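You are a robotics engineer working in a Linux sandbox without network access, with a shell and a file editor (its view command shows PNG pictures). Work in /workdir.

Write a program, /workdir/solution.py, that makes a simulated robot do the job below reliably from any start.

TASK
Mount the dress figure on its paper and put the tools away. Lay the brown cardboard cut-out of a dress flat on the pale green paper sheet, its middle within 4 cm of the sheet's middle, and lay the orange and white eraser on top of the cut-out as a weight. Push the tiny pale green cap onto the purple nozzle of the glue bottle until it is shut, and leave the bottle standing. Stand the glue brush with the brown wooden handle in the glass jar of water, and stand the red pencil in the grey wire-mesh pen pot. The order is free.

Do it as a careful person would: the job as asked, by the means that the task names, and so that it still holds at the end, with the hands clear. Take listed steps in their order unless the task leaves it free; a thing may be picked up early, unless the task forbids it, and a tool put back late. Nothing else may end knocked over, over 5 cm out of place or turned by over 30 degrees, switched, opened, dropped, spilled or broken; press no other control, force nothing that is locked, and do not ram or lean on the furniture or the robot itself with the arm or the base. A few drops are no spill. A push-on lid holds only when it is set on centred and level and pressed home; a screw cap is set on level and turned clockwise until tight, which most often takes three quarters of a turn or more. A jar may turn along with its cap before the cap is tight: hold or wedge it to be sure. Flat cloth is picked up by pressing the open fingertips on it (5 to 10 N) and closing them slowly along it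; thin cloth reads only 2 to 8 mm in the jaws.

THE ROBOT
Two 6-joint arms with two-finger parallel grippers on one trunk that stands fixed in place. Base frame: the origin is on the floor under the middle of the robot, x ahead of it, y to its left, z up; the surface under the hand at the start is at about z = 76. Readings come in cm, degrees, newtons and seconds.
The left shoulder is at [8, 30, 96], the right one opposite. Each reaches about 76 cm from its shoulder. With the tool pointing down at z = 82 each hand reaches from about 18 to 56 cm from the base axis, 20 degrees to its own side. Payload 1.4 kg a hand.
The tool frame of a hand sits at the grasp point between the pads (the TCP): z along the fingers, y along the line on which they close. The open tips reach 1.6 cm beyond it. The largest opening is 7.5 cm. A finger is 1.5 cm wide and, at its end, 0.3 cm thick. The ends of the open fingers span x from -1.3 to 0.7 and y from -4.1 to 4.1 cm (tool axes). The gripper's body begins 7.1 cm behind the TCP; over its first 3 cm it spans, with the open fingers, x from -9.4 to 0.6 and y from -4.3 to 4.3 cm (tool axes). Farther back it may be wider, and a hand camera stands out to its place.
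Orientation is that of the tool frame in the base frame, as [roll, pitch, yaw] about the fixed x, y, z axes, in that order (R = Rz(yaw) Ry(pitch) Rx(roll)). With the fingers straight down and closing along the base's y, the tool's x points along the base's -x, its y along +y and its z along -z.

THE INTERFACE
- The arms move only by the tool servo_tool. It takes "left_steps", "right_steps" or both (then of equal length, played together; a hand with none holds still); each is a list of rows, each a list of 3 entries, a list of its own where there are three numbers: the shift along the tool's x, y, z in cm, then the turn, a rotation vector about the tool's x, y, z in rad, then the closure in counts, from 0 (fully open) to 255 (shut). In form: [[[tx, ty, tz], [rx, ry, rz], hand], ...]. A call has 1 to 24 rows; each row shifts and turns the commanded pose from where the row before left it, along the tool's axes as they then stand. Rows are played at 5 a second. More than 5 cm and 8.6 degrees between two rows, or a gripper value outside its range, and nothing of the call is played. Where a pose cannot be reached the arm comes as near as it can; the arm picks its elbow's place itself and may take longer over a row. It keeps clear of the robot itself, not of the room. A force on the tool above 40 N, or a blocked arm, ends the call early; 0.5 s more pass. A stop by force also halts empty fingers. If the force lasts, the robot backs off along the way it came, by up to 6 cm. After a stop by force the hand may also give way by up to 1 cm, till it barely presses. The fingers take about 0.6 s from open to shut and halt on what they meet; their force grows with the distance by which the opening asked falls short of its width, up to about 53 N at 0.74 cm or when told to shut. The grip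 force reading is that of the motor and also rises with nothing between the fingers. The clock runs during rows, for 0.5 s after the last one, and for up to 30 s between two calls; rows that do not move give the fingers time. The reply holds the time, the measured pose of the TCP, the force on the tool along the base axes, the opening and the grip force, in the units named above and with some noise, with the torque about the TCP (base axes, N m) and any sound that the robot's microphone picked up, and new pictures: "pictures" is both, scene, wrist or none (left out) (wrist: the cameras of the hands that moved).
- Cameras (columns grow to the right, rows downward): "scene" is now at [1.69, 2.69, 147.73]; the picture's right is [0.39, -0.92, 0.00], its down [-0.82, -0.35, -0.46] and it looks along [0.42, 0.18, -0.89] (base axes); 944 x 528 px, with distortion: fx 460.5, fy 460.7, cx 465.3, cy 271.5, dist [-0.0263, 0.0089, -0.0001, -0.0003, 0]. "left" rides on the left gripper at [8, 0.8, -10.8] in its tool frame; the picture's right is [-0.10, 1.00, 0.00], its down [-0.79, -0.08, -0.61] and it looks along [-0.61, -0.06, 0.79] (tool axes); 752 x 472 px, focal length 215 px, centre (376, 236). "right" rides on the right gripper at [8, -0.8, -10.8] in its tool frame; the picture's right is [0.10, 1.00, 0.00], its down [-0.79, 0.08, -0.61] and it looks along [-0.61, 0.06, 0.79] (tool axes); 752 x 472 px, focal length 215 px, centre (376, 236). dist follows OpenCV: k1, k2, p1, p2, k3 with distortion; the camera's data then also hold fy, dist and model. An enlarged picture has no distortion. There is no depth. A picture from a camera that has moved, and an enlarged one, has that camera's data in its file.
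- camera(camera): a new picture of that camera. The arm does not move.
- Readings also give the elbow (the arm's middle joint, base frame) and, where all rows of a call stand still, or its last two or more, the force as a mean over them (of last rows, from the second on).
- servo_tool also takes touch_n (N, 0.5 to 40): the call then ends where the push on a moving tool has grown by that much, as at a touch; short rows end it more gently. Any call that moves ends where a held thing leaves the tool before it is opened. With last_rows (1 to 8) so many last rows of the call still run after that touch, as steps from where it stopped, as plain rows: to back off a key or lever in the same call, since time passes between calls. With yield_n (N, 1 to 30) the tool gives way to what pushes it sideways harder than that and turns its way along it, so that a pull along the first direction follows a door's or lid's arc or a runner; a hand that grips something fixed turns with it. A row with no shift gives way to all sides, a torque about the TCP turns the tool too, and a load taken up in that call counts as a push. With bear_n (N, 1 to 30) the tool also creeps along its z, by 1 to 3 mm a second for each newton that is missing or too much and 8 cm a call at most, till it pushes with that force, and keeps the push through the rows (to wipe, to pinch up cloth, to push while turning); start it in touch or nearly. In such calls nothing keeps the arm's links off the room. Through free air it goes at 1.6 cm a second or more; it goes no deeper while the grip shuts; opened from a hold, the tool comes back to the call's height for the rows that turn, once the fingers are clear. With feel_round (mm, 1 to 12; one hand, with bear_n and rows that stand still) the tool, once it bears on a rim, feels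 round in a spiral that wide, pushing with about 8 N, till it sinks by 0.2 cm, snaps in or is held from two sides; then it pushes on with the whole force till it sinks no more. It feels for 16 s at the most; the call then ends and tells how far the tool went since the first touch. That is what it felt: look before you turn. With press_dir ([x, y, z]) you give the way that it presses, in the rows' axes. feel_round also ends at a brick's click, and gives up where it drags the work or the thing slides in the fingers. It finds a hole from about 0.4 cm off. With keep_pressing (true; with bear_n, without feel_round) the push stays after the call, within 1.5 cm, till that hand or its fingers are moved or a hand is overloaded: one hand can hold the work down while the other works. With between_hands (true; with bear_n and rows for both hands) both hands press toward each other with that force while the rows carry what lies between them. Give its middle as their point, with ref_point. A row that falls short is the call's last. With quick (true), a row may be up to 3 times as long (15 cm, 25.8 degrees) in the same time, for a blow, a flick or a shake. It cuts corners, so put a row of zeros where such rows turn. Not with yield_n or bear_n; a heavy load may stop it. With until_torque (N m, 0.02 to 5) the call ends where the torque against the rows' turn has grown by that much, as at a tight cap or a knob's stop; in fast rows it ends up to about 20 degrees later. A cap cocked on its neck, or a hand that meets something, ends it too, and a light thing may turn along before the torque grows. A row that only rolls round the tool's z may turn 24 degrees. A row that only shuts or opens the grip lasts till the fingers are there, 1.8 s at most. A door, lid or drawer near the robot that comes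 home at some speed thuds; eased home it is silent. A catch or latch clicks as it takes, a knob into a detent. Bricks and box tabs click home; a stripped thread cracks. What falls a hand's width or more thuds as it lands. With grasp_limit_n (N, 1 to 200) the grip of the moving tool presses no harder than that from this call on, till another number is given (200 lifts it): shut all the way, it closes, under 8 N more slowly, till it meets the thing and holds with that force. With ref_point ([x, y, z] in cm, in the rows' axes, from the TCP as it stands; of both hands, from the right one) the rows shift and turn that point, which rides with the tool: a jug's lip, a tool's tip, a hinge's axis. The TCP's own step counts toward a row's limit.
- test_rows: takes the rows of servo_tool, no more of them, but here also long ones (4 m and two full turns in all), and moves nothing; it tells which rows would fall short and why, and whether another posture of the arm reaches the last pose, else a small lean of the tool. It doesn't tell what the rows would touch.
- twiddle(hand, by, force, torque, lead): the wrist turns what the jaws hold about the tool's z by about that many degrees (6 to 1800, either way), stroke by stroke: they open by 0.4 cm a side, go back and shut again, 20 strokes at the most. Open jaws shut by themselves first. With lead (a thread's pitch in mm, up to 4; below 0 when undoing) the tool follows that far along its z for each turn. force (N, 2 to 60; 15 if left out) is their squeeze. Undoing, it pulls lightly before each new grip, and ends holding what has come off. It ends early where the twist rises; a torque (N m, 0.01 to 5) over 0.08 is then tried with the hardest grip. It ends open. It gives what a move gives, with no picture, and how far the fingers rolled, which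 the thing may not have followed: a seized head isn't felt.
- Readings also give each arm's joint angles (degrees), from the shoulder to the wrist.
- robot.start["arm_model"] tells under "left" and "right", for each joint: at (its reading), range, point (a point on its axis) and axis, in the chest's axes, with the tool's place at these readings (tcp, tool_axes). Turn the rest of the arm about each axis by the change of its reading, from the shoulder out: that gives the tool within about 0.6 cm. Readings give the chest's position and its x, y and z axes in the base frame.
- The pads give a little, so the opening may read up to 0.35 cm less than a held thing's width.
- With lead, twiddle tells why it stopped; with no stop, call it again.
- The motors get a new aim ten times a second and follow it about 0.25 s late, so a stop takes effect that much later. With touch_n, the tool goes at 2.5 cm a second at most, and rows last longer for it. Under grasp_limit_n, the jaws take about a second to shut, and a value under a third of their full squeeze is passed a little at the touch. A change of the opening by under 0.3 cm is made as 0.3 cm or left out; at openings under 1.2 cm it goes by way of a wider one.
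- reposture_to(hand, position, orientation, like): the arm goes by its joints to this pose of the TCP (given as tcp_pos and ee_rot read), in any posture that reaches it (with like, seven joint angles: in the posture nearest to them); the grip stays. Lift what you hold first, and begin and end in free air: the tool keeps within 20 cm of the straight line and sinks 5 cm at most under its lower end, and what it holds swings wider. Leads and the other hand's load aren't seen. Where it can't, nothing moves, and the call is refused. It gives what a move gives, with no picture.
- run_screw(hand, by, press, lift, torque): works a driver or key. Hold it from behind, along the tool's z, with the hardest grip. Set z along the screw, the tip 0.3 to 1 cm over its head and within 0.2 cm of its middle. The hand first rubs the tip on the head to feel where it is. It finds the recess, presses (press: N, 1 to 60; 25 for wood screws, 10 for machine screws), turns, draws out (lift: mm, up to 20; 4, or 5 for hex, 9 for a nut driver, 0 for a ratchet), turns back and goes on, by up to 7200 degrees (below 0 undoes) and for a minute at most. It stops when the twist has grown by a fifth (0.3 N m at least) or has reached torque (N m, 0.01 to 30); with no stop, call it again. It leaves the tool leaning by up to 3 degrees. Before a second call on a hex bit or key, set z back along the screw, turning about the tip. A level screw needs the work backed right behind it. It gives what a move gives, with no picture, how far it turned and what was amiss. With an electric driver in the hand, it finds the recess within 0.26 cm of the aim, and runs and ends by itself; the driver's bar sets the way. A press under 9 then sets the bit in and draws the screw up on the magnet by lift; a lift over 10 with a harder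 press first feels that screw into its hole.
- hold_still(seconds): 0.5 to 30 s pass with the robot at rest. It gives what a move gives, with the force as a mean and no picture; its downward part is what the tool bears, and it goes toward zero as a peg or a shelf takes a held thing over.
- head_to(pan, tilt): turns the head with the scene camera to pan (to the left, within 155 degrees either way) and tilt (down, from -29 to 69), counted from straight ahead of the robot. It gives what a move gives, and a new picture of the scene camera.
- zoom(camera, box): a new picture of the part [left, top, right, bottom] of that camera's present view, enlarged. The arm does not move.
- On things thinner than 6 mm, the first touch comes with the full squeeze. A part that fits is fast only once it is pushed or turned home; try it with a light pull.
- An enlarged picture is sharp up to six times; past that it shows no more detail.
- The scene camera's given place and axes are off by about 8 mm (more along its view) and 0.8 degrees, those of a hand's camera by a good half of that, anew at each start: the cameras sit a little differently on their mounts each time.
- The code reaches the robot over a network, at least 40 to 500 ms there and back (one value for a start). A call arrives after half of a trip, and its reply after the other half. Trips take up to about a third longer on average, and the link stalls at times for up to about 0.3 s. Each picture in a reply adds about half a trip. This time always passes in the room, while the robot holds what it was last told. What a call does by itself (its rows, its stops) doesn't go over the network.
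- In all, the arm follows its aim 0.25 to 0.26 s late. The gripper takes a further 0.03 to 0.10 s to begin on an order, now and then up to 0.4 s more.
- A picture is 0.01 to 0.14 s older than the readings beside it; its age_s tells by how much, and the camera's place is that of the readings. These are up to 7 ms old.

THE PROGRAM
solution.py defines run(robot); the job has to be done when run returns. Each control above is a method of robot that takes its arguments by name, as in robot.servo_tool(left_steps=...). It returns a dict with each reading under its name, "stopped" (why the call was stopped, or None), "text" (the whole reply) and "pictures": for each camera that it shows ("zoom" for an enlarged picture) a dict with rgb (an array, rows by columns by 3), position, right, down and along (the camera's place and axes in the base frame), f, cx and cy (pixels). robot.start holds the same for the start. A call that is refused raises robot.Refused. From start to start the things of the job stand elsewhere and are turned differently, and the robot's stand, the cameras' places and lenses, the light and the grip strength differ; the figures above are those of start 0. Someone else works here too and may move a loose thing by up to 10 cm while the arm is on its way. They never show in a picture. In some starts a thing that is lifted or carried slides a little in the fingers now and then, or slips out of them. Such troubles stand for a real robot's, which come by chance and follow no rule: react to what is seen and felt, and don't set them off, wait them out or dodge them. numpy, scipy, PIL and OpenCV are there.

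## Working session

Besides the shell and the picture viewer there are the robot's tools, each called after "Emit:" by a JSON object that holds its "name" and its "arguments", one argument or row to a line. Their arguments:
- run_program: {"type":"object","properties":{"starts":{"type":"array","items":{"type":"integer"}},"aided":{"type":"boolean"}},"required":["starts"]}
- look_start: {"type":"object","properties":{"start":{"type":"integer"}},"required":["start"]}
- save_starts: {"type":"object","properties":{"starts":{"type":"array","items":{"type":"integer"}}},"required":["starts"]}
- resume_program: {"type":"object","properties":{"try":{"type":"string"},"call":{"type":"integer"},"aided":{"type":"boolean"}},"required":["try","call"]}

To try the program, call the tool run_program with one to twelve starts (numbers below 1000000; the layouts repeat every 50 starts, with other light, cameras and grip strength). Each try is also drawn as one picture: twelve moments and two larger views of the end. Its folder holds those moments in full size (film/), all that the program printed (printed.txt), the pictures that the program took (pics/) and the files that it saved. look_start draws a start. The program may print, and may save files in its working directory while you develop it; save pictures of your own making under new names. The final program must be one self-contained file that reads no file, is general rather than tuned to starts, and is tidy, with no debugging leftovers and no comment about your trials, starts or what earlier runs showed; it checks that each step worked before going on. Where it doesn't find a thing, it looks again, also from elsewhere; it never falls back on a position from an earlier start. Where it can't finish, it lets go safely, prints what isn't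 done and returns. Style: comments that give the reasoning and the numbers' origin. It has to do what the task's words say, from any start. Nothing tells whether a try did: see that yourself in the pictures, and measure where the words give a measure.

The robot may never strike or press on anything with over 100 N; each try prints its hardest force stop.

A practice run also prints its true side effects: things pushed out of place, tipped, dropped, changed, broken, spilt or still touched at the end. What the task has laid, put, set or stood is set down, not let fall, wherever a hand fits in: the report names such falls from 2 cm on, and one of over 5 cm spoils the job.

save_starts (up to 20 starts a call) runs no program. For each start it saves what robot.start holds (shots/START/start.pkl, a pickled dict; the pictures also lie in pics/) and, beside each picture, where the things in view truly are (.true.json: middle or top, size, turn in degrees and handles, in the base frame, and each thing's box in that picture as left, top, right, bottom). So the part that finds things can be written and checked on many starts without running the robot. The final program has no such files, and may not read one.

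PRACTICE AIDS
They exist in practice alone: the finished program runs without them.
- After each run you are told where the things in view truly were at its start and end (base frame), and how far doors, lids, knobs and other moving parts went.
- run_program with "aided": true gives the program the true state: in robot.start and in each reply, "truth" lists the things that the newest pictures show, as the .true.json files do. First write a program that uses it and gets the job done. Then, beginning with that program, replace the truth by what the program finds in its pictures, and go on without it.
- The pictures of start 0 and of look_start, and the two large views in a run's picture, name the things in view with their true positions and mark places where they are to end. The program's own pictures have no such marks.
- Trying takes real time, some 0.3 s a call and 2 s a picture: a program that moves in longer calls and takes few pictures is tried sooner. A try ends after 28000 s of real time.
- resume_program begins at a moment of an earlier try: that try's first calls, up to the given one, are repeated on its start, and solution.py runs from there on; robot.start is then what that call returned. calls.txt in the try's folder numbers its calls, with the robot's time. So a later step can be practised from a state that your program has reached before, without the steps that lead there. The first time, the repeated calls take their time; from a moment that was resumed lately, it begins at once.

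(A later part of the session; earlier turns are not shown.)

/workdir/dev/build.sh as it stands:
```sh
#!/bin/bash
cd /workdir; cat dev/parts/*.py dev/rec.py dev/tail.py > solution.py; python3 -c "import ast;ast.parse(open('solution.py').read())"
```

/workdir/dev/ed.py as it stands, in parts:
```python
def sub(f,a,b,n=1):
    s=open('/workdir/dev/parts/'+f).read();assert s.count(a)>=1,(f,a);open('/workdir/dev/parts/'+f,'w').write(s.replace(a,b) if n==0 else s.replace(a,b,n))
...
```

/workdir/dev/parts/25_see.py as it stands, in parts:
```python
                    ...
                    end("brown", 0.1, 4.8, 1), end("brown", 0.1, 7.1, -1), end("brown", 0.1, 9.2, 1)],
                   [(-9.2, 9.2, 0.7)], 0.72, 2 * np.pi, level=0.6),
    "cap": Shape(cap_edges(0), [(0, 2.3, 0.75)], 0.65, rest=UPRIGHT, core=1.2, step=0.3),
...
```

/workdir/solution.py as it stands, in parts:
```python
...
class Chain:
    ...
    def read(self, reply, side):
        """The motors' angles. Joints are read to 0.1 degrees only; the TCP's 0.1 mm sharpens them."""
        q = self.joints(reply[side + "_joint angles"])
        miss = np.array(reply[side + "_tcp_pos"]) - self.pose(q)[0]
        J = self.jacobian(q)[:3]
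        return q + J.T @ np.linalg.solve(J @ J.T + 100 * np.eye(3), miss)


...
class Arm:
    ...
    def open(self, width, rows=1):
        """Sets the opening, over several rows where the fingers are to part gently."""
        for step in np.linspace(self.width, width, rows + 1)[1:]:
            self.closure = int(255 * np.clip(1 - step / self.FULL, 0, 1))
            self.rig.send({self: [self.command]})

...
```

```bash
cd /workdir; cat dev/parts/28_body.py dev/parts/30_motion.py
```

```text
# ---------------------------------------------------------------- keeping clear

NO_LOAD = np.zeros((0, 4))


def hand_spheres(width):
    """Rows of centre and radius, in tool axes, that fill the hand at an opening.

    A finger is a plate that widens from 1.4 cm at its tip to 10 cm at the palm, and thickens
    from 0.3 to 2.4 cm. Behind the palm come the motor, and the camera on its boom.
    """
    spheres = []
    for z, r, back, count in ((1.35, 0.25, -0.7, 2), (0, 0.4, -2.1, 3), (-1.6, 0.65, -3.6, 3),
                              (-3.3, 0.9, -5.2, 4), (-5.2, 1.2, -8.6, 4)):
        spheres += [(x, side * (width / 2 + r), z, r) for x in np.linspace(0.65 - r, back, count) for side in (-1, 1)]
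    spheres += [(x, y, -7.3, 1.4) for x in np.linspace(-0.6, -8.4, 4) for y in (-3, 0, 3)]
    return np.array(spheres + [(-4.4, 0, -11, 3.2), (-4.4, 0, -14.5, 3.2), (1, 0, -12.2, 1.5),
                               (5, 0, -12.2, 1.5), (8.8, 0, -11.9, 2.8)])


def arm_spheres(chain, q):
    """Centres and radii along the arm, from the wrist's motor back to the upper arm."""
    shoulder, elbow, wrist, pivot, link, _ = chain.skeleton(q)
    centres = [pivot - 5 * link[..., 0], pivot - 8 * link[..., 0], pivot]
    centres += [wrist + (elbow - wrist) * t for t in (0, 0.2, 0.4, 0.6, 0.8, 1)]
    centres += [elbow + (shoulder - elbow) * 0.25]
    return np.stack(centres, -2), np.array([3.5, 3.5, 3.5, 4.5, 4, 4, 4, 4.5, 5.5, 4.5])


def load_spheres(shape, hold):
    """Spheres, in tool axes, that fill a thing held at the pose `hold` in the tool's frame."""
    bulk = shape.bulk or [(-shape.reach, shape.reach, 1.0)]
    return np.array([[*(hold.p + x * hold.R[:, 0]), r] for low, high, r in bulk
                     for x in np.linspace(low + r, high - r, 2 + int((high - low) / 3))])


def outside(beyond):
    """The signed distance to a box or cylinder, from the distances beyond each pair of its faces."""
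    return norm(np.maximum(beyond, 0)) + np.minimum(beyond.max(-1), 0)


class Space:
    """The room for an arm at one opening and with one load, among the given things."""

    FLOOR = TABLE + 15.0                # travel above this passes over the bottle, the tallest thing
    # The robot's plate, by middle and half size. On it stand the mast and the arms' bases.
    PLATE = np.array([[0.0, 0.0, np.mean(PLATE_LEVELS)], [EDGE, 43.2, np.ptp(PLATE_LEVELS) / 2]])
    EXITS = list(itertools.product([5, 10], rad([0, 55, -55])))     # ways out from under it: shift ahead, and yaw
    POSTS = [(np.array([0.0, 0.0, 116.0]), UP, 30.0, 3.5), (np.array([6.0, 30.0, 92.0]), UP, 7.0, 5.5),
             (np.array([6.0, -30.0, 92.0]), UP, 7.0, 5.5)]

    def __init__(self, arm, things, width, load=NO_LOAD):
        self.arm, self.chain = arm, arm.chain
        self.hand, self.loaded = np.vstack([hand_spheres(width), load]), len(load)
        self.cylinders = self.POSTS + [(thing.at((low + high) / 2), thing.R[:, 0], (high - low) / 2, r)
                                       for thing in things if thing.p is not None for low, high, r in thing.shape.bulk]

    def spheres(self, q):
        """Centres and radii: of the hand, of its load, and of the arm."""
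        p, R = self.chain.pose(q)
        links, radii = arm_spheres(self.chain, q)
        return np.concatenate([p[..., None, :] + self.hand[:, :3] @ inverse(R), links], -2), np.r_[self.hand[:, 3], radii]

    def hidden(self, q, points):
        """For each posture, the share of the points that the arm, with 1 cm to spare, hides from the head."""
        (centres, radii), eye = Space(self.arm, [], 1.0).spheres(q), self.arm.rig.eye
        return covered(unit(points - eye), centres - eye, radii + 1.0).mean(-1)

    def obscurity(self, q, hold):
        """How badly the head sees the long end of a held stick: 0 if it sees all of it, and from the side."""
        (p, R), axis = self.chain.pose(q), hold.R[:, 0] * np.sign(hold.p @ hold.R[:, 0])
        points = p[..., None, :] + (hold.p + np.outer([-2, 0.5, 3, 5.5, 8], axis)) @ inverse(R)
        side = np.abs(np.sum(unit(p - self.arm.rig.eye) * R[..., 1], -1))
        return self.hidden(q, points) + 0.5 * ramp(side, 0.4, 0.05)

    def gaps(self, q):
        """For each posture: the least gap to anything, and the height of the lowest point."""
        points, radii = self.spheres(q)
        (hand, links), link_radii = np.split(points, [len(self.hand)], -2), radii[len(self.hand):]
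        gap = outside(np.abs(points - self.PLATE[0]) - self.PLATE[1])
        for middle, axis, half, radius in self.cylinders:
            along = (points - middle) @ axis
            out = np.stack([np.abs(along) - half, norm(points - middle - along[..., None] * axis) - radius], -1)
            gap = np.minimum(gap, outside(out))
        # The fingers' ends and the load may meet the table; the hand may not meet its own arm.
        height = points[..., 2] - TABLE
        raised = np.r_[self.hand[:len(self.hand) - self.loaded, 2] < -3, [False] * self.loaded, link_radii > 0]
        gap = np.minimum(gap, np.where(raised, height, 99)) - radii
        free = (self.hand[:, 2] > -6) | (self.hand[:, 0] > 4)
        own = norm(hand[..., free, None, :] - links[..., None, 4:, :]) - self.hand[free, 3, None] - link_radii[4:]
        return np.minimum(gap.min(-1), own.min((-1, -2))), (points[..., 2] - radii).min(-1)

    def slack(self, q):
        """Degrees to the nearest joint limit; the arm follows badly within 14 of a straight elbow."""
        low = np.maximum(self.chain.low, [-9, -9, rad(14) - self.chain.bend, -9, -9, -9])
        motors = q - self.arm.offset
        return np.nan_to_num(np.degrees(np.minimum(motors - low, self.chain.high - motors)).min(-1), nan=-99)

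    def strain(self, q):
        """A cost for each posture: it grows near limits and obstacles, and is infinite at them.

        A tightly folded arm costs too, as it is too stiff to touch things lightly.
        """
        slack = self.slack(q)
        cost, usable = np.full(slack.shape, np.inf), slack > 2
        gap = self.gaps(q[usable])[0]
        tight = 3 * ramp(gap, 3, 0.5) ** 2 + 4 * ramp(gap, 0.5, 0)
        cost[usable] = np.where(gap > 0, 2 * ramp(slack[usable], 14, 2) ** 2 + tight, np.inf)
        return cost + 3 * np.nan_to_num(ramp(q[..., 2], rad(128), rad(155))) ** 2

    def route(self, start, goal):
        """Joint waypoints that keep clear and do their travel above the floor level.

        The shortest way is sought in a graph of both ends, raised copies of them and a few high postures.
        """
        nodes = [start, goal]
        for q in (start, goal):
            p, R = self.chain.pose(q)
            inward = unit((self.chain.base - p) * [1, 1, 0])
            nodes += [self.chain.solve(p + side + up * UP, R) for up in (0, 5, 10, 15, 22)
                      for side in (0 * UP, 4 * inward, 10 * inward, [5, 0, 0])][1:]
            if p[0] < EDGE + 15:
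                nodes += [self.chain.solve(p + [ahead, 0, up], turn(2, yaw) @ R)
                          for ahead, yaw in self.EXITS for up in (0, 15)]
            nodes += [np.r_[q[0], rad([shoulder, 70, 60]), share * q[4:]] for shoulder in (5, 25) for share in (0, 1)]
        nodes = np.array(nodes)
        nodes = np.vstack([nodes[:2], nodes[2:][np.isfinite(self.strain(nodes[2:]))]])
        # An end that is tight or low already must not bar every way from it.
        gaps, lowest = self.gaps(nodes[:2])
        needed, ground = min(1.0, gaps.min() - 0.2), min(TABLE + 2.0, lowest.min() - 0.3)
        first, second = np.triu_indices(len(nodes), 1)
        q = np.linspace(nodes[first], nodes[second], 7)
        gap, low = self.gaps(q)
        steps = np.diff(self.chain.pose(q)[0], axis=0)
        turning = np.abs(q[1] - q[0]).max(-1)
        danger = 6 * ramp(low, self.FLOOR, self.FLOOR - 8) + 6 * ramp(gap, 4, 0.5) ** 2
        lengths = (norm(steps) + 10 * turning + (danger[1:] + danger[:-1]) / 2 * (norm(steps[..., :2]) + 10 * turning))
        graph = np.zeros((len(nodes),) * 2)
        graph[first, second] = np.where((gap.min(0) > needed) & (low.min(0) > ground), 3 + lengths.sum(0), 0)
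        while True:
            before = dijkstra(graph, directed=False, indices=1, return_predecessors=True)[1]
            if before[0] < 0:
                raise Trouble("there is no clear way")
            way = [0]
            while way[-1] != 1:
                way.append(before[way[-1]])
            gap, low = self.gaps(np.linspace(nodes[way[:-1]], nodes[way[1:]], 40))
            blocked = np.flatnonzero((gap.min(0) <= needed) | (low.min(0) <= ground))
            if len(blocked) == 0:
                return nodes[way[1:]]
            for k in blocked:
                graph[way[k], way[k + 1]] = graph[way[k + 1], way[k]] = 0


# ---------------------------------------------------------------- moving the arms

class Arm:
    """One arm. `motors` are its readings; `q` and `pose` are corrected by the calibration.

    Each joint acts as a spring toward its command, against dry friction. So a command is put
    ahead by the joint's play in the direction of travel, and further ahead to make a force.
    """

    PLAY = rad([0.2, 0.65, 0.4, 0.3, 0.35, 0.3])            # measured by reversing each joint
    STICKY = [(1, rad(0.7)), (0, rad(0.35)), (2, rad(0.5))]     # joints, and the least moves that they follow
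    STIFFNESS = np.array([8e3, 8e3, 8e3, 1e3, 1e3, 1e3])    # N cm per radian, measured by pressing on the table
    FULL = 7.5                                              # the largest opening

    def __init__(self, rig, side):
        start = rig.robot.start
        self.rig, self.side = rig, side
        self.nominal = Chain(start, side)                           # as the robot reckons
        self.chain, self.offset = Chain(start, side), np.zeros(6)   # as calibrated
        self.motors = self.command = self.nominal.read(start, side)
        p, R = self.nominal.pose(self.motors)
        eye, axes = camera_pose(start["pictures"][side])
        self.mount = R.T @ (eye - p), R.T @ axes
        self.closure, self.anchored = 0, False

    @property
    def q(self):
        return self.motors + self.offset

    @property
    def pose(self):
        return self.chain.pose(self.q)

    @property
    def width(self):
        return self.rig.reply[self.side + "_width"]

    def commands(self, path, pace):
        """One command for each row along the joint waypoints, eased in and out.

        At pace 1 a row is 4 cm or 7 degrees (the limits are 5 cm and 8.6 degrees).
        """
        path = np.vstack([self.motors, np.reshape(path, (-1, 6)) - self.offset])
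        dense = np.vstack([path[:1]] + [np.linspace(a, b, 13)[1:] for a, b in zip(path, path[1:])])
        p, R = self.chain.pose(dense)
        turns = np.maximum(norm(rotvec(inverse(R[:-1]) @ R[1:])), np.abs(np.diff(dense, axis=0)).max(1))
        length = np.r_[0, np.cumsum(np.maximum(norm(np.diff(p, axis=0)) / 4, turns / rad(7)) / pace + 1e-9)]
        shares = np.r_[0.45, np.ones(int(length[-1] + 0.2)), 0.6, 0.25]
        marks = np.r_[0, np.cumsum(shares)] / shares.sum() * length[-1]
        aims = np.column_stack([np.interp(marks, length, joint) for joint in dense.T])
        commands, lead = [], np.zeros(6)        # a joint that is to stand still is left slack, so that it cannot jerk
        for before, aim in zip(aims, aims[1:]):
            pull = np.clip(np.abs(aim - before) / rad(0.05), 0, 1)
            lead = lead + pull * (self.PLAY * np.sign(aim - before) - lead)
            commands.append(aim + lead)
        return commands

    def rows(self, commands):
        """The rows that lead through the commands; a step too long for one row is split."""
        chain = [self.command]
        for command in commands:
            (a, b), (A, B) = self.chain.pose(np.array([chain[-1], command]))
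            count = 1 + int(max(norm(b - a) / 4.8, norm(rotvec(A.T @ B)) / rad(8.3)))
            chain += list(np.linspace(chain[-1], command, count + 1)[1:])
        p, R = self.chain.pose(np.array(chain))
        shifts, turns = apply(inverse(R[:-1]), np.diff(p, axis=0)), rotvec(inverse(R[:-1]) @ R[1:])
        return [[shift.tolist(), turned.tolist(), self.closure] for shift, turned in zip(shifts, turns)]

    def anchor(self):
        """Gives the command as a whole pose: rows are relative, and each stop sets it anew, by a little."""
        p, R = self.nominal.pose(self.command)
        self.rig.call(self.rig.robot.reposture_to, hand=self.side, position=p.tolist(),
                      orientation=Rotation.from_matrix(R).as_euler("xyz", degrees=True).tolist(),
                      like=list(self.rig.reply[self.side + "_joint angles"]))
        self.anchored = True

    def travel(self, space, q, pace=1.0):
        self.rig.send({self: self.commands(space.route(self.q, q), pace)}, rest=1)

    def reach(self, p, R):
        q = self.chain.solve(p, R)
        if not np.isfinite(q).all():
            raise Trouble("the arm cannot reach along its way")
        return q

    def slide(self, goal, R=None, pace=0.4):
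        """Moves the TCP in a straight line, at the attitude R or else the present one."""
        p, now = self.pose
        line = np.linspace(p, goal, 2 + int(norm(goal - p) / 1.5))[1:]
        self.rig.send({self: self.commands(self.reach(line, now if R is None else R), pace)})

    def inch(self, goal, R=None, pace=0.3):
        """A short, exact move. A heavy joint that would move too little to break free is left alone,
        and the lighter ones make up for it, which turns the tool by a degree or two.
        """
        q, free = self.reach(goal, self.pose[1] if R is None else R), np.array([1, 1, 1, 1, 1, 0])
        for joint, least in self.STICKY:
            if abs(q[joint] - self.q[joint]) < least:
                q[joint], free[joint] = self.q[joint], 0
                J = self.chain.jacobian(q)[:3] * free
                q += J.T @ np.linalg.solve(J @ J.T + 25 * np.eye(3), goal - self.chain.pose(q)[0])
        self.rig.send({self: self.commands(q, pace)})

    def settle(self, goal, across, upward):
        """Trims what friction leaves of the TCP's error, till it is within the two tolerances."""
        for _ in range(4):
            miss = goal - self.pose[0]
            if abs(miss[2]) > upward:
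                self.inch(goal)
            elif norm(miss[:2]) > across:
                self.inch(goal - miss[2] * UP)

    def lead(self, force):
        """How far each joint's command must be ahead for the tool to push with a force."""
        return force @ self.chain.jacobian(self.q)[:3] / self.STIFFNESS

    def bear(self, force):
        """Makes the hand, where it is, bear down with this force."""
        self.rig.send({self: list(np.linspace(self.command, self.motors + self.lead(-force * UP), 5)[1:])})

    def touch_down(self, goal, R, beyond=1.6):
        """Lowers to `goal` and on by up to `beyond` till the hand meets something, and bears on that with 4 N.

        A step is what 2 N bend the arm by, but no less than friction leaves; lagging by one is a touch.
        """
        step = np.clip(self.chain.jacobian(self.q)[2] @ self.lead(2 * UP), 0.3, 0.4)
        for depth in np.arange(step, beyond + step / 2, step):
            self.slide(goal - depth * UP, R, 0.12)
            if self.pose[0][2] > goal[2] - depth + 0.9 * step:
                return self.bear(4)

    def lift_off(self):
        """Rises from a touch to 0.5 to 2 mm above it. Friction swallows such small moves, so the aim creeps on."""
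        (p, R), aim = self.pose, 0.08
        for _ in range(8):
            rise = self.pose[0][2] - p[2]
            if not 0.05 < rise < 0.2:
                self.slide(p + aim * UP, R, 0.1)
                aim += 0.04 * np.sign(0.12 - rise)

    def push(self, q, force):
        """Presses straight down with `force` from the posture q, or till the robot stops it, then lets up."""
        with contextlib.suppress(Trouble):
            self.rig.send({self: list(np.linspace(self.command, q - self.offset + self.lead(-force * UP), 9)[1:])}, rest=2)
        self.bear(0)

    def open(self, width, rows=1):
        """Sets the opening, over several rows where the fingers are to part gently."""
        for step in np.linspace(self.width, width, rows + 1)[1:]:
            self.closure = int(255 * np.clip(1 - step / self.FULL, 0, 1))
            self.rig.send({self: [self.command]})

    def shut(self, squeeze):
        self.closure = 255
        self.rig.send({self: [self.command]}, rest=3, grasp_limit_n=squeeze)


class Rig:
    """The robot with its calibration: plays commands and takes pictures."""

    def __init__(self, robot):
        self.robot, self.reply, self.heard = robot, robot.start, []
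        self.arms = [Arm(self, "left"), Arm(self, "right")]
        self.eye = np.array(robot.start["pictures"]["scene"]["position"])
        self.calibration = Calibration(self.arms)

    def note(self, reply):
        self.reply = reply
        self.heard.append(reply.get("heard") or "")
        for arm in self.arms:
            arm.motors = arm.nominal.read(reply, arm.side)

    def call(self, move, **arguments):
        """Makes a move and notes its readings; a move that is refused or cut short is trouble."""
        try:
            self.note(move(**arguments))
        except self.robot.Refused as refusal:
            raise Trouble(refusal) from None
        if self.reply["stopped"] or "out of reach" in self.reply["text"]:
            for arm in self.arms:       # the robot has put its commands back to where the arms are
                arm.command, arm.anchored = arm.motors, False
            raise Trouble(self.reply["stopped"] or "a pose was out of reach")

    def send(self, commands, rest=0, **options):
        """Plays each arm's commands, all arms together, then `rest` still rows."""
        rows = {arm: arm.rows(own) for arm, own in commands.items()}
        count = max(map(len, rows.values())) + rest
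        for arm, own in rows.items():
            own += [[[0, 0, 0], [0, 0, 0], arm.closure]] * (count - len(own))
        for part in np.array_split(np.arange(count), -(-count // 24)):
            steps = {arm.side + "_steps": own[part[0]:part[-1] + 1] for arm, own in rows.items()}
            self.call(self.robot.servo_tool, **steps, **options)
        for arm, own in commands.items():
            arm.command = own[-1]

    def view(self, picture, arm=None, white=None):
        if arm:
            return View(picture, lambda view: self.calibration.hand_camera_pose(arm, view.motors + view.sag), arm, white)
        given = camera_pose(picture)
        return View(picture, lambda view: self.calibration.scene_pose(given), white=white)

    def look(self, arm=None):
        """A picture from an arm's hand, or else from the head."""
        camera = arm.side if arm else "scene"
        return self.view(self.robot.camera(camera=camera)["pictures"][camera], arm)

    def zoom(self, view, point, radius):
        """An enlargement that shows `radius` round a point; the camera must not have moved since `view`."""
        half = np.clip(view.f[0] * radius / norm(point - view.p), view.size[1] / 12, view.size[1] / 2)
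        half = half * view.size / view.size[1]
        middle = np.clip(view.project(point), half, view.size - half)
        reply = self.robot.zoom(camera=view.arm.side if view.arm else "scene",
                                box=np.rint(np.r_[middle - half, middle + half]).astype(int).tolist())
        return self.view(reply["pictures"]["zoom"], view.arm, view.white)
```

```bash
cd /workdir; cat dev/parts/10_kin.py dev/parts/20_calib.py; cat dev/rec.py dev/ed.py dev/judge.py
```

```text
import contextlib
import copy
import itertools

import cv2
import numpy as np
from scipy import ndimage
from scipy.sparse.csgraph import dijkstra
from scipy.spatial.transform import Rotation

# Lengths are in cm, angles in radians unless a name or a comment says degrees.
TABLE = 76.0
EDGE, PLATE_LEVELS = 15.3, (80.0, 86.0)     # the plate that bears the arms juts over the table: its front and its faces
UP = np.array([0.0, 0.0, 1.0])
DOWN = np.diag([-1.0, 1.0, -1.0])       # the tool's axes with the fingers straight down
rad = np.radians


class Trouble(Exception):
    """A step did not work out; the job may look again and retry."""


# ---------------------------------------------------------------- geometry

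def norm(v):
    return np.linalg.norm(v, axis=-1)


def unit(v):
    return np.asarray(v) / np.maximum(norm(v), 1e-9)[..., None]


def wrap(angle):
    return (angle + np.pi) % (2 * np.pi) - np.pi


def turn(axis, angle):
    """Rotation matrices about x, y or z (axis 0, 1, 2), one for each angle."""
    angle = np.asarray(angle, float)
    i, j = (axis + 1) % 3, (axis + 2) % 3
    R = np.zeros(angle.shape + (3, 3))
    R[..., axis, axis] = 1
    R[..., i, i] = R[..., j, j] = np.cos(angle)
    R[..., j, i] = np.sin(angle)
    R[..., i, j] = -np.sin(angle)
    return R


def rot(vector):
    return Rotation.from_rotvec(vector).as_matrix()


def rotvec(R):
    return Rotation.from_matrix(R).as_rotvec()


def ramp(x, zero, one):
    return np.clip((x - zero) / (one - zero), 0, 1)


def apply(R, v):
    """R @ v for stacks of matrices and of vectors."""
    return (R @ np.asarray(v, float)[..., None])[..., 0]


def inverse(R):
    return np.swapaxes(R, -1, -2)


def heading(yaw):
    return np.stack([np.cos(yaw), np.sin(yaw), np.zeros_like(yaw)], -1)


def grid(*axes):
    """All combinations of the values on the axes, as one flat array for each axis."""
    return [a.ravel() for a in np.meshgrid(*[np.asarray(a, float) for a in axes], indexing="ij")]


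def covered(rays, ways, radii):
    """Which unit rays from an eye meet any of the spheres; `ways` lead from the eye to their centres."""
    return np.any(rays @ inverse(ways) > np.sqrt(np.maximum(norm(ways) ** 2 - radii**2, 0))[..., None, :], -1)


class Poses:
    """One pose or a stack of them, with a cost for each."""

    def __init__(self, p, R, cost=0.0):
        self.p, self.R = np.asarray(p, float), np.asarray(R, float)
        self.cost = cost + np.zeros(self.p.shape[:-1])

    def __getitem__(self, k):
        return Poses(self.p[k], self.R[k], self.cost[k])


class Chain:
    """Closed-form kinematics of one arm, with the sizes of robot.start["arm_model"].

    The joints are counted alike for both arms: azimuth, shoulder, elbow, wrist pitch,
    wrist swing (0 is straight) and roll. Within the joints' ranges a pose has one solution.
    """

    USED = [0, 1, 3, 4, 5, 6]           # the readings hold a seventh joint that is fixed

    def __init__(self, start, side):
        model = start["arm_model"][side]
        mirror = 1.0 if side == "left" else -1.0
        self.sign = np.array([-mirror, 1, 1, 1, -mirror, -mirror])
        limits = self.joints(np.transpose(model["range"]))
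        self.low, self.high = limits.min(0), limits.max(0)
        at = self.joints(model["at"])
        base, shoulder, elbow, wrist, swing, _ = (np.array(model["point"])[self.USED]
                                                  + start["chest position"])
        self.base = np.array([base[0], base[1], shoulder[2]])
        self.lead = norm(shoulder - self.base)
        self.upper, self.fore = norm(elbow - shoulder), norm(wrist - elbow)
        self.bend = np.arccos((wrist - elbow)[2] / self.fore) - at[1] - at[2]
        link = apply(turn(2, at[0]) @ turn(1, at[1:4].sum()), UP)
        self.link = (swing - wrist) @ link
        tcp = np.array(model["tcp"]) + start["chest position"]
        self.tool = np.array(model["tool_axes"]) @ (tcp - wrist - self.link * link) * [1, 0, 1]

    def joints(self, readings):
        return rad(np.asarray(readings, float)[..., self.USED] - [0, 0, 0, 0, 90, 0]) * self.sign

    def skeleton(self, q):
        """Shoulder, elbow, wrist and the hand's pivot; the axes of the wrist link and the tool."""
        q = np.asarray(q, float)
        plane = turn(2, q[..., 0])
        shoulder = self.base + self.lead * plane[..., 0]
        elbow = shoulder + self.upper * (plane @ turn(1, q[..., 1]))[..., 2]
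        wrist = elbow + self.fore * (plane @ turn(1, q[..., 1] + q[..., 2] + self.bend))[..., 2]
        link = plane @ turn(1, q[..., 1:4].sum(-1))
        pivot = wrist + self.link * link[..., 2]
        return shoulder, elbow, wrist, pivot, link, link @ turn(0, q[..., 4]) @ turn(2, q[..., 5])

    def pose(self, q):
        *_, pivot, _, R = self.skeleton(q)
        return pivot + R @ self.tool, R

    def solve(self, p, R):
        """The joints for a pose; out of reach, the elbow's angle is NaN."""
        pivot = p - R @ self.tool - self.base
        azimuth = np.arctan2(pivot[..., 1], pivot[..., 0])
        M = turn(2, -azimuth) @ R
        swing = np.arcsin(np.clip(-M[..., 1, 2], -1, 1))
        pitch = np.arctan2(M[..., 0, 2], M[..., 2, 2]) % (2 * np.pi)
        roll = np.arctan2(M[..., 1, 0], M[..., 1, 1])
        out = norm(pivot[..., :2]) - self.lead - self.link * np.sin(pitch)
        up = pivot[..., 2] - self.link * np.cos(pitch)
        cosine = (out**2 + up**2 - self.upper**2 - self.fore**2) / (2 * self.upper * self.fore)
        fold = np.arccos(np.where(np.abs(cosine) <= 1, cosine, np.nan))
        shoulder = np.arctan2(out, up) - np.arctan2(self.fore * np.sin(fold),
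                                                    self.upper + self.fore * np.cos(fold))
        elbow = fold - self.bend
        return np.stack([azimuth, shoulder, elbow, pitch - shoulder - elbow, swing, roll], -1)

    def jacobian(self, q):
        """Shift and turn of the tool (6 rows) for each joint (6 columns)."""
        p, R = self.pose(q)
        ps, Rs = self.pose(q + 1e-4 * np.eye(6))
        return np.hstack([ps - p, rotvec(Rs @ R.T)]).T / 1e-4

    def read(self, reply, side):
        """The motors' angles. Joints are read to 0.1 degrees only; the TCP's 0.1 mm sharpens them."""
        q = self.joints(reply[side + "_joint angles"])
        miss = np.array(reply[side + "_tcp_pos"]) - self.pose(q)[0]
        J = self.jacobian(q)[:3]
        return q + J.T @ np.linalg.solve(J @ J.T + 100 * np.eye(3), miss)


# ---------------------------------------------------------------- pictures and calibration

def log_colours(rgb):
    """Three log levels for each pixel: lightness, green against red and blue, and red against blue."""
    red, green, blue = np.moveaxis(np.log(blur(rgb.astype(np.float32), 0.7) + 8), -1, 0)
    return np.stack([(red + green + blue) / 3, green - (red + blue) / 2, red - blue], -1)


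def table_white(rgb, levels):
    """The white table's levels: it is the least green of what is bright, as the sheet is nearly as bright."""
    peak = rgb[::5, ::5].max(-1)
    bright = levels[::5, ::5][peak <= max(249, peak.min())]
    bright = bright[bright[:, 0] >= np.percentile(bright[:, 0], 65)]
    return np.median(bright[bright[:, 1] <= np.median(bright[:, 1])], 0)


# How much a pixel is of a colour, from its levels less the table's. Shadows change the lightness only.
COLOURS = {
    # Where a black hand may hide the sheet there is no telling, or its rim would pass for the sheet's.
    "sheet": lambda light, green, warm: np.where(
        light > -1.05, ramp(green, 0.01, 0.13) * ramp(np.abs(warm + 0.13), 0.33, 0.18), np.nan),
    "mint": lambda light, green, warm: ramp(green, 0.005, 0.09) * ramp(warm, 0.3, 0.15) * ramp(light, -1.6, -1.2),
    "label": lambda light, green, warm: ramp(green, 0.04, 0.15) * ramp(light, -0.5, -0.9) * ramp(warm, 0.2, 0.05),
    # The blurred rim of a yellow thing is brown too, so nothing both warm and green may be near.
    "brown": lambda light, green, warm: (
        ramp(warm, 0.08, 0.45) * ramp(warm, 1.1, 0.8) * ramp(np.abs(green - 0.04), 0.2, 0.1)
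        * ramp(cv2.dilate(np.minimum(green, warm / 3), np.ones((7, 7))), 0.2, 0.14)),
    # Glare pales orange to salmon, which is as warm as cardboard but less green.
    "orange": lambda light, green, warm: ramp(green, -0.22, -0.1) * np.maximum(
        ramp(warm, 0.45, 1.2), ramp(warm, 0.1, 0.4) * ramp(green, 0.0, -0.04)),
    "red": lambda light, green, warm: ramp(green, -0.03, -0.28) * ramp(warm, 0.1, 0.4),
    "purple": lambda light, green, warm: ramp(green, -0.02, -0.17) * ramp(warm, 0.3, 0.1) * ramp(light, -0.3, -0.8),
    "grey": lambda light, green, warm: (ramp(light, 0.3, -1.1) * ramp(light, -2.0, -1.5)
                                        * ramp(np.hypot(2 * green, warm), 0.4, 0.22)),
    "bare": lambda light, green, warm: ((np.hypot(2 * green, warm) < 0.17) & (light > -0.8)
                                        & (blur(np.abs(light - blur(light, 3.0)), 1.5) < 0.04)),
}


class View:
    """A picture without distortion. `place` gives the camera's pose as now calibrated."""

    def __init__(self, picture, place, arm=None, white=None):
        self.rgb, self.place, self.arm = picture["rgb"], place, arm
        if arm:
            self.motors, self.sag = arm.motors, np.zeros(6)
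        self.f = np.array([picture["f"], picture.get("fy", picture["f"])], float)
        self.c = np.array([picture["cx"], picture["cy"]], float)
        self.size = np.array(self.rgb.shape[1::-1])
        if np.any(picture.get("dist", 0)):
            K = np.array([[self.f[0], 0, self.c[0]], [0, self.f[1], self.c[1]], [0, 0, 1]])
            self.rgb = cv2.undistort(self.rgb, K, np.array(picture["dist"], float))
        self.levels, self.maps = log_colours(self.rgb), {}
        self.white = table_white(self.rgb, self.levels) if white is None else white
        self.update()

    def update(self):
        self.p, self.R = self.place(self)

    def image(self, local):
        """The pixels of points given in the camera's axes."""
        return local[..., :2] / np.maximum(local[..., 2:], 1e-3) * self.f + self.c

    def project(self, points):
        return self.image((np.asarray(points) - self.p) @ self.R)

    def local_rays(self, pixels):
        xy = (np.asarray(pixels, float) - self.c) / self.f
        return np.concatenate([xy, np.ones_like(xy[..., :1])], -1)

    def hit(self, pixels, z):
        """Where the pixels' rays meet the height z."""
        rays = self.local_rays(pixels) @ self.R.T
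        return self.p + rays * ((z - self.p[2]) / np.minimum(rays[..., 2], -1e-3))[..., None]

    def holds(self, pixels, margin=0):
        return np.all((pixels >= margin) & (pixels <= self.size - 1 - margin), -1)

    def pixels(self):
        return np.stack(np.meshgrid(np.arange(self.size[0]), np.arange(self.size[1])), -1)

    def colour(self, name):
        """A map of how much each pixel is of one of the COLOURS."""
        if name not in self.maps:
            self.maps[name] = COLOURS[name](*np.moveaxis(self.levels - self.white, -1, 0)).astype(np.float32)
            if name == "sheet":         # nor behind the robot's plate, which may shine as brightly as the table
                behind = [self.hit(self.pixels(), z)[..., 0] < EDGE + 0.5 for z in PLATE_LEVELS]
                self.maps[name][np.any(behind, 0)] = np.nan
        return self.maps[name]

    def veiled(self, centres, radii):
        """A copy that is blank wherever one of the spheres would be seen."""
        blank = covered(unit(self.local_rays(self.pixels()[2::4, 2::4]) @ self.R.T), centres - self.p, radii)
        other = copy.copy(self)
        other.levels, other.maps = self.levels.copy(), {}
        other.levels[cv2.resize(np.uint8(blank), self.size.tolist()) > 0] = np.nan
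        return other


def camera_pose(picture):
    u, _, vt = np.linalg.svd(np.column_stack([picture[k] for k in ("right", "down", "along")]))
    return np.array(picture["position"], float), u @ vt


def sample(image, pixels, border=0.0):
    """Bilinear samples of an image at an array of pixels of any shape."""
    flat = np.clip(pixels, -9999, 9999).reshape(-1, 2).astype(np.float32)
    padded = np.resize(flat, (-(-len(flat) // 1024), 1024, 2))      # remap limits a side's length
    out = cv2.remap(image, padded, None, cv2.INTER_LINEAR, borderValue=(border,) * 4)
    return out.reshape((-1,) + image.shape[2:])[:len(flat)].reshape(pixels.shape[:-1] + image.shape[2:])


def blur(image, sigma):
    return cv2.GaussianBlur(image, (0, 0), sigma)


def texture(rgb):
    """Band-passed log colour, which the cameras' gains and casts drop out of."""
    level = np.log(rgb.astype(np.float32) + 25)
    return blur(level, 1.0) - blur(level, 4.0)


def fingertip(view, due):
    """The pixel of a fingertip due near `due`: the top of the dark wedge that rises from below."""
    offsets = np.stack(np.meshgrid(np.arange(-16, 16, 0.25), np.arange(-14, 24, 0.25)), -1)
    level = sample(view.rgb.mean(-1, dtype=np.float32), due + offsets)
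    dark, light = np.percentile(level[-20:], 15), np.median(level[:30])
    labels, _ = ndimage.label(level < (dark + light) / 2)
    rows, columns = np.nonzero(labels == np.bincount(labels[-1], minlength=2)[1:].argmax() + 1)
    if light < 2 * dark or len(rows) == 0 or rows.min() == 0:
        return None
    top = rows < rows.min() + 6
    return due + offsets[rows.min(), 0] + [0.25 * columns[top].mean(), 0]


class Calibration:
    """Finds where the hands and cameras truly are.

    The hands lie several degrees from their readings: each joint has an offset and each arm's
    base a shift. Corners seen by the scene camera are found again in the hands' pictures, and one
    bundle adjustment fits these errors, the cameras' mounts and the corners' heights to them.
    The fingertips, which a hand's camera always sees, tie its mount to the hand.
    """

    # x holds the scene camera's shift and turn, then for each arm six joint offsets, the base's shift
    # and the camera's shift and turn. Their spreads follow the errors that the interface states.
    SPREAD = np.r_[[0.7, 0.7, 1.2], rad([0.5] * 3),
                   np.tile(np.r_[rad([0.8, 0.6, 1, 2.5, 2.5, 2.5]), 0.7, 0.4, 0.4, [0.6] * 3, rad([0.3] * 3)], 2)]
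    SAG = rad(0.17)                     # backlash and bending: each picture's own error in each joint
    PATCH = 11                          # half the side of a matched patch, in pixels
    TIPS = np.array([[0.57, -3.93, 1.6], [0.57, 3.93, 1.6]])    # the open fingers' ends, tool axes

    def __init__(self, arms):
        self.arms, self.x = arms, np.zeros(len(self.SPREAD))
        self.sightings, self.tips = [], []

    def first(self, arm):
        return 6 + 15 * self.arms.index(arm)

    def share(self, arm, x=None):
        return (self.x if x is None else x)[self.first(arm):][:15]

    def scene_pose(self, given, x=None):
        x = self.x if x is None else x
        return given[0] + given[1] @ x[:3], given[1] @ rot(x[3:6])

    def mount(self, arm, x=None):
        share = self.share(arm, x)
        return arm.mount[0] + share[9:12], arm.mount[1] @ rot(share[12:])

    def hand_camera_pose(self, arm, motors, x=None):
        share = self.share(arm, x)
        p, R = arm.nominal.pose(motors + share[:6])
        shift, axes = self.mount(arm, x)
        return p + share[6:9] + R @ shift, R @ axes

    def set_reference(self, view, given):
        """Picks the landmarks: strong corners in the part of the table that the arms reach."""
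        self.reference, self.given = view, given
        tex = texture(view.rgb)
        strength = sum(cv2.cornerMinEigenVal(tex[..., k], 5) for k in range(3))
        ground = view.hit(view.pixels(), TABLE)
        strength *= (ground[..., 0] > 20) & (norm(ground[..., :2]) < 105) & view.holds(view.pixels(), 12)
        peaks = np.argwhere((strength == cv2.dilate(strength, np.ones((9, 9)))) & (strength > 2e-4))
        self.corners = peaks[np.argsort(-strength[tuple(peaks.T)])][:300, ::-1].astype(float)
        self.heights = np.full(len(self.corners), 0.1)

    def landmarks(self, x, heights):
        p, R = self.scene_pose(self.given, x)
        rays = self.reference.local_rays(self.corners) @ R.T
        return p + rays * ((TABLE + heights - p[2]) / rays[:, 2])[:, None]

    def match(self, view, reach):
        """Finds the landmarks in a hand's picture, within `reach` pixels of where they are due."""
        expected = texture(sample(self.reference.rgb, self.reference.project(view.hit(view.pixels(), TABLE))))
        seen, r = texture(view.rgb), self.PATCH
        flat = self.reference.hit(self.corners, TABLE)
        sources, due = view.project(flat), view.project(self.landmarks(self.x, self.heights))
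        # Past 3.5 camera heights the table is seen too flatly; the gripper fills the lower middle.
        usable = (view.holds(sources, r + 1) & view.holds(due, r + 2)
                  & (norm(flat - view.p) < 3.5 * (view.p[2] - TABLE))
                  & ~((due[:, 1] > view.c[1] - 20) & (np.abs(due[:, 0] - view.c[0]) < 180)))
        ids, pixels = [], []
        for i in np.flatnonzero(usable):
            u, v = np.rint(sources[i]).astype(int)
            left, top = np.maximum(np.rint(due[i]).astype(int) - r - reach, 0)
            window = seen[top:top + 2 * (r + reach) + 1, left:left + 2 * (r + reach) + 1]
            fit = cv2.matchTemplate(window, expected[v - r:v + r + 1, u - r:u + r + 1], cv2.TM_CCOEFF_NORMED)
            _, best, _, (a, b) = cv2.minMaxLoc(fit)
            if best > 0.65 and 0 < a < fit.shape[1] - 1 and 0 < b < fit.shape[0] - 1:
                before, after = fit[[b, b - 1], [a - 1, a]], fit[[b, b + 1], [a + 1, a]]
                fraction = 0.5 * (before - after) / (before + after - 2 * best - 1e-9)
                ids.append(i)
                pixels.append(fraction + [left + a + r, top + b + r] + sources[i] - [u, v])
        return np.array(ids, int), np.reshape(pixels, (-1, 2))

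    def agreeing(self, view, ids, pixels):
        """Keeps the matches that one turn of the camera, of under 12 degrees, explains."""
        due = unit(self.landmarks(self.x, self.heights)[ids] - view.p)
        seen = unit(view.local_rays(pixels) @ view.R.T)
        best = np.zeros(len(ids), bool)
        for pair in np.random.default_rng(0).integers(max(len(ids), 1), size=(150 * (len(ids) > 5), 2)):
            if due[pair[0]] @ due[pair[1]] < 0.99:
                guess = Rotation.align_vectors(due[pair], seen[pair])[0]
                close = norm(guess.apply(seen) - due) < 0.03
                if guess.magnitude() < rad(12) and close.sum() > best.sum():
                    best = close
        return ids[best], pixels[best]

    def find_tips(self, views):
        """Notes each fingertip's pixel, as the median over pictures with different backgrounds."""
        self.tips = []
        for arm, tip in itertools.product(self.arms, self.TIPS):
            own = [view for view in views if view.arm is arm]
            due = own[0].image((tip - arm.mount[0]) @ arm.mount[1])
            found = [pixel for pixel in (fingertip(view, due) for view in own) if pixel is not None]
            if found:
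                self.tips.append((own[0], tip, np.median(found, 0)))

    def fit(self, views):
        """A wide search for the landmarks, then two narrow ones as the estimate settles."""
        self.find_tips(views)
        for reach, slack in ((40, 6.0), (10, 2.0), (4, 0.8)):
            self.sightings = []
            for view in views:
                found = self.match(view, reach)
                self.sightings.append((view, *(self.agreeing(view, *found) if reach > 10 else found)))
            self.adjust(slack)
        for arm in self.arms:
            arm.offset, arm.chain.base = self.share(arm)[:6], arm.nominal.base + self.share(arm)[6:9]

    def misses(self, x, heights):
        """Pixel errors of all sightings of landmarks, then of the fingertips."""
        landmarks, out = self.landmarks(x, heights), []
        for view, ids, pixels in self.sightings:
            p, R = self.hand_camera_pose(view.arm, view.motors + view.sag, x)
            out.append(view.image((landmarks[ids] - p) @ R) - pixels)
        for view, tip, pixel in self.tips:
            shift, axes = self.mount(view.arm, x)
            out.append(view.image((tip - shift) @ axes) - pixel)
        return np.vstack(out)

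    def adjust(self, slack, rounds=7):
        """Gauss-Newton with Cauchy weights, so that moved, tall or mismatched corners drop out."""
        views, ids, _ = zip(*self.sightings)
        ends = np.cumsum([0] + [len(own) for own in ids])
        n, m = len(self.x), len(self.heights)
        for _ in range(rounds):
            miss = self.misses(self.x, self.heights)
            J = np.zeros((len(miss), 2, n + m + 6 * len(views)))
            for k, step in enumerate(np.diag(self.SPREAD * 1e-3)):
                J[..., k] = (self.misses(self.x + step, self.heights) - miss) / step[k]
            rise = (self.misses(self.x, self.heights + 1e-3) - miss) / 1e-3
            J[np.arange(ends[-1]), :, n + np.concatenate(ids)] = rise[:ends[-1]]
            for k, view in enumerate(views):
                own = J[ends[k]:ends[k + 1]]
                own[..., n + m + 6 * k:][..., :6] = own[..., self.first(view.arm):][..., :6]
            weight = 1 / (slack**2 + norm(miss) ** 2)
            weight[ends[-1]:] = 6.0
            # Most corners lie on the table or on thin things; a few stand well above it.
            over = self.heights - 0.1
            prior = np.r_[self.SPREAD**-2, 1 / (0.3**2 + 2 * over**2), np.full(6 * len(views), self.SAG**-2)]
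            values = np.concatenate([self.x, over] + [view.sag for view in views])
            J, weight = J.reshape(-1, J.shape[2]), np.repeat(weight, 2)
            step = np.linalg.solve(J.T @ (J * weight[:, None]) + np.diag(prior),
                                   J.T @ (weight * miss.ravel()) + prior * values)
            self.x, self.heights = self.x - step[:n], self.heights - step[n:n + m]
            for view, change in zip(views, step[n + m:].reshape(-1, 6)):
                view.sag = view.sag - change
        for view in (self.reference, *views):
            view.update()

    def support(self, arm):
        """How many sightings by this hand's camera the fit meets within 1.5 pixels."""
        landmarks = self.landmarks(self.x, self.heights)
        return sum(int(np.sum(norm(view.project(landmarks[ids]) - pixels) < 1.5))
                   for view, ids, pixels in self.sightings if view.arm is arm)
import pickle
class Rec:
    def __init__(s,r): s.r=r;s.start=r.start;s.log=[('start',{},r.start)];s.Refused=r.Refused
    def __getattr__(s,n):
        def f(**k):
            o=getattr(s.r,n)(**k);s.log.append((n,k,o));return o
        return f
def sub(f,a,b,n=1):
    s=open('/workdir/dev/parts/'+f).read();assert s.count(a)>=1,(f,a);open('/workdir/dev/parts/'+f,'w').write(s.replace(a,b) if n==0 else s.replace(a,b,n))
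def between(f,a,b,new):
    s=open('/workdir/dev/parts/'+f).read();i=s.index(a);j=s.index(b,i) if b else len(s);open('/workdir/dev/parts/'+f,'w').write(s[:i]+new+s[j:])
# usage: judge.py RUNPREFIX : last truths of aided logs
exec(open('/workdir/dev/t_plan.py').read().split("if __name__")[0])
for run in sorted(glob.glob(f'/workdir/runs/{sys.argv[1]}*')):
    log=pickle.load(open(run+'/log.pkl','rb'));T={};T0={};mv={}
    for n,k,r in log:
        for t in r.get('truth',[]):
            T[t['name']]=t;T0.setdefault(t['name'],t)
    if not T: print(run,'no truth');continue
    g=lambda n:T[NAME[n]];c=lambda n:np.array(g(n)['centre'])
    R=turn(2,rad(g('cut-out')['yaw']+90));e=(c('eraser')-c('cut-out'))@R;ey=(g('eraser')['yaw']-g('cut-out')['yaw']-90+90)%180-90
    m=np.interp(e[0],*np.transpose(DRESS),0,0)-abs(e[1])
    snap=any('snap' in (r.get('heard') or '') for n,k,r in log);F=max(norm(np.array(r[s+'_wrist_force'])) for n,k,r in log for s in('left','right') if s+'_wrist_force' in r)
    mv={n:round(float(norm((c(n)-T0[NAME[n]]['centre'])[:2])),1) for n in('sheet','bottle','jar','pot')}
    print(run[14:],f"fig {norm((c('cut-out')-c('sheet'))[:2]):.1f} t{g('cut-out')['tilt']} er {e[:2].round(1)} y{ey:.0f} m{m:.1f} t{g('eraser')['tilt']} snap {snap}",*(f"{s} z{g(s)['foot_top_z']}" for s in('pencil','brush')),{k:v for k,v in mv.items() if v>.4},f'F{F:.0f}',[k for k in T if k not in NAME.values() and norm(np.array(T[k]['centre'])-T0[k]['centre'])>.5 and 'rose' not in k and 'star' not in k and 'heart' not in k])
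```

```bash
cd /workdir; python3 - <<'E'
s=open('dev/tail.py').read()
i=s.index('_re=[]')
open('dev/repick_hook.txt','w').write(s[i:])
open('dev/tail.py','w').write(s[:i])
exec(open('dev/ed.py').read())
sub('25_see.py','[(-9.2, 9.2, 0.7)], 0.72,','[(-9.2, 9.2, 0.7)], 0.65,')
E
dev/build.sh; tail -5 solution.py; df -h . | tail -1; ls runs | wc -l
```

```text
    np.set_printoptions(suppress=True,precision=2,linewidth=200)
    robot=Rec(robot);_rob.append(robot)
    try: Job(robot).do()
    except Exception: builtins.print(traceback.format_exc()[-600:]);dbg(traceback.format_exc())
    finally: pickle.dump(robot.log,open('log.pkl','wb'))
/dev/vda        252G  7.8G   74G  10% /
66
```

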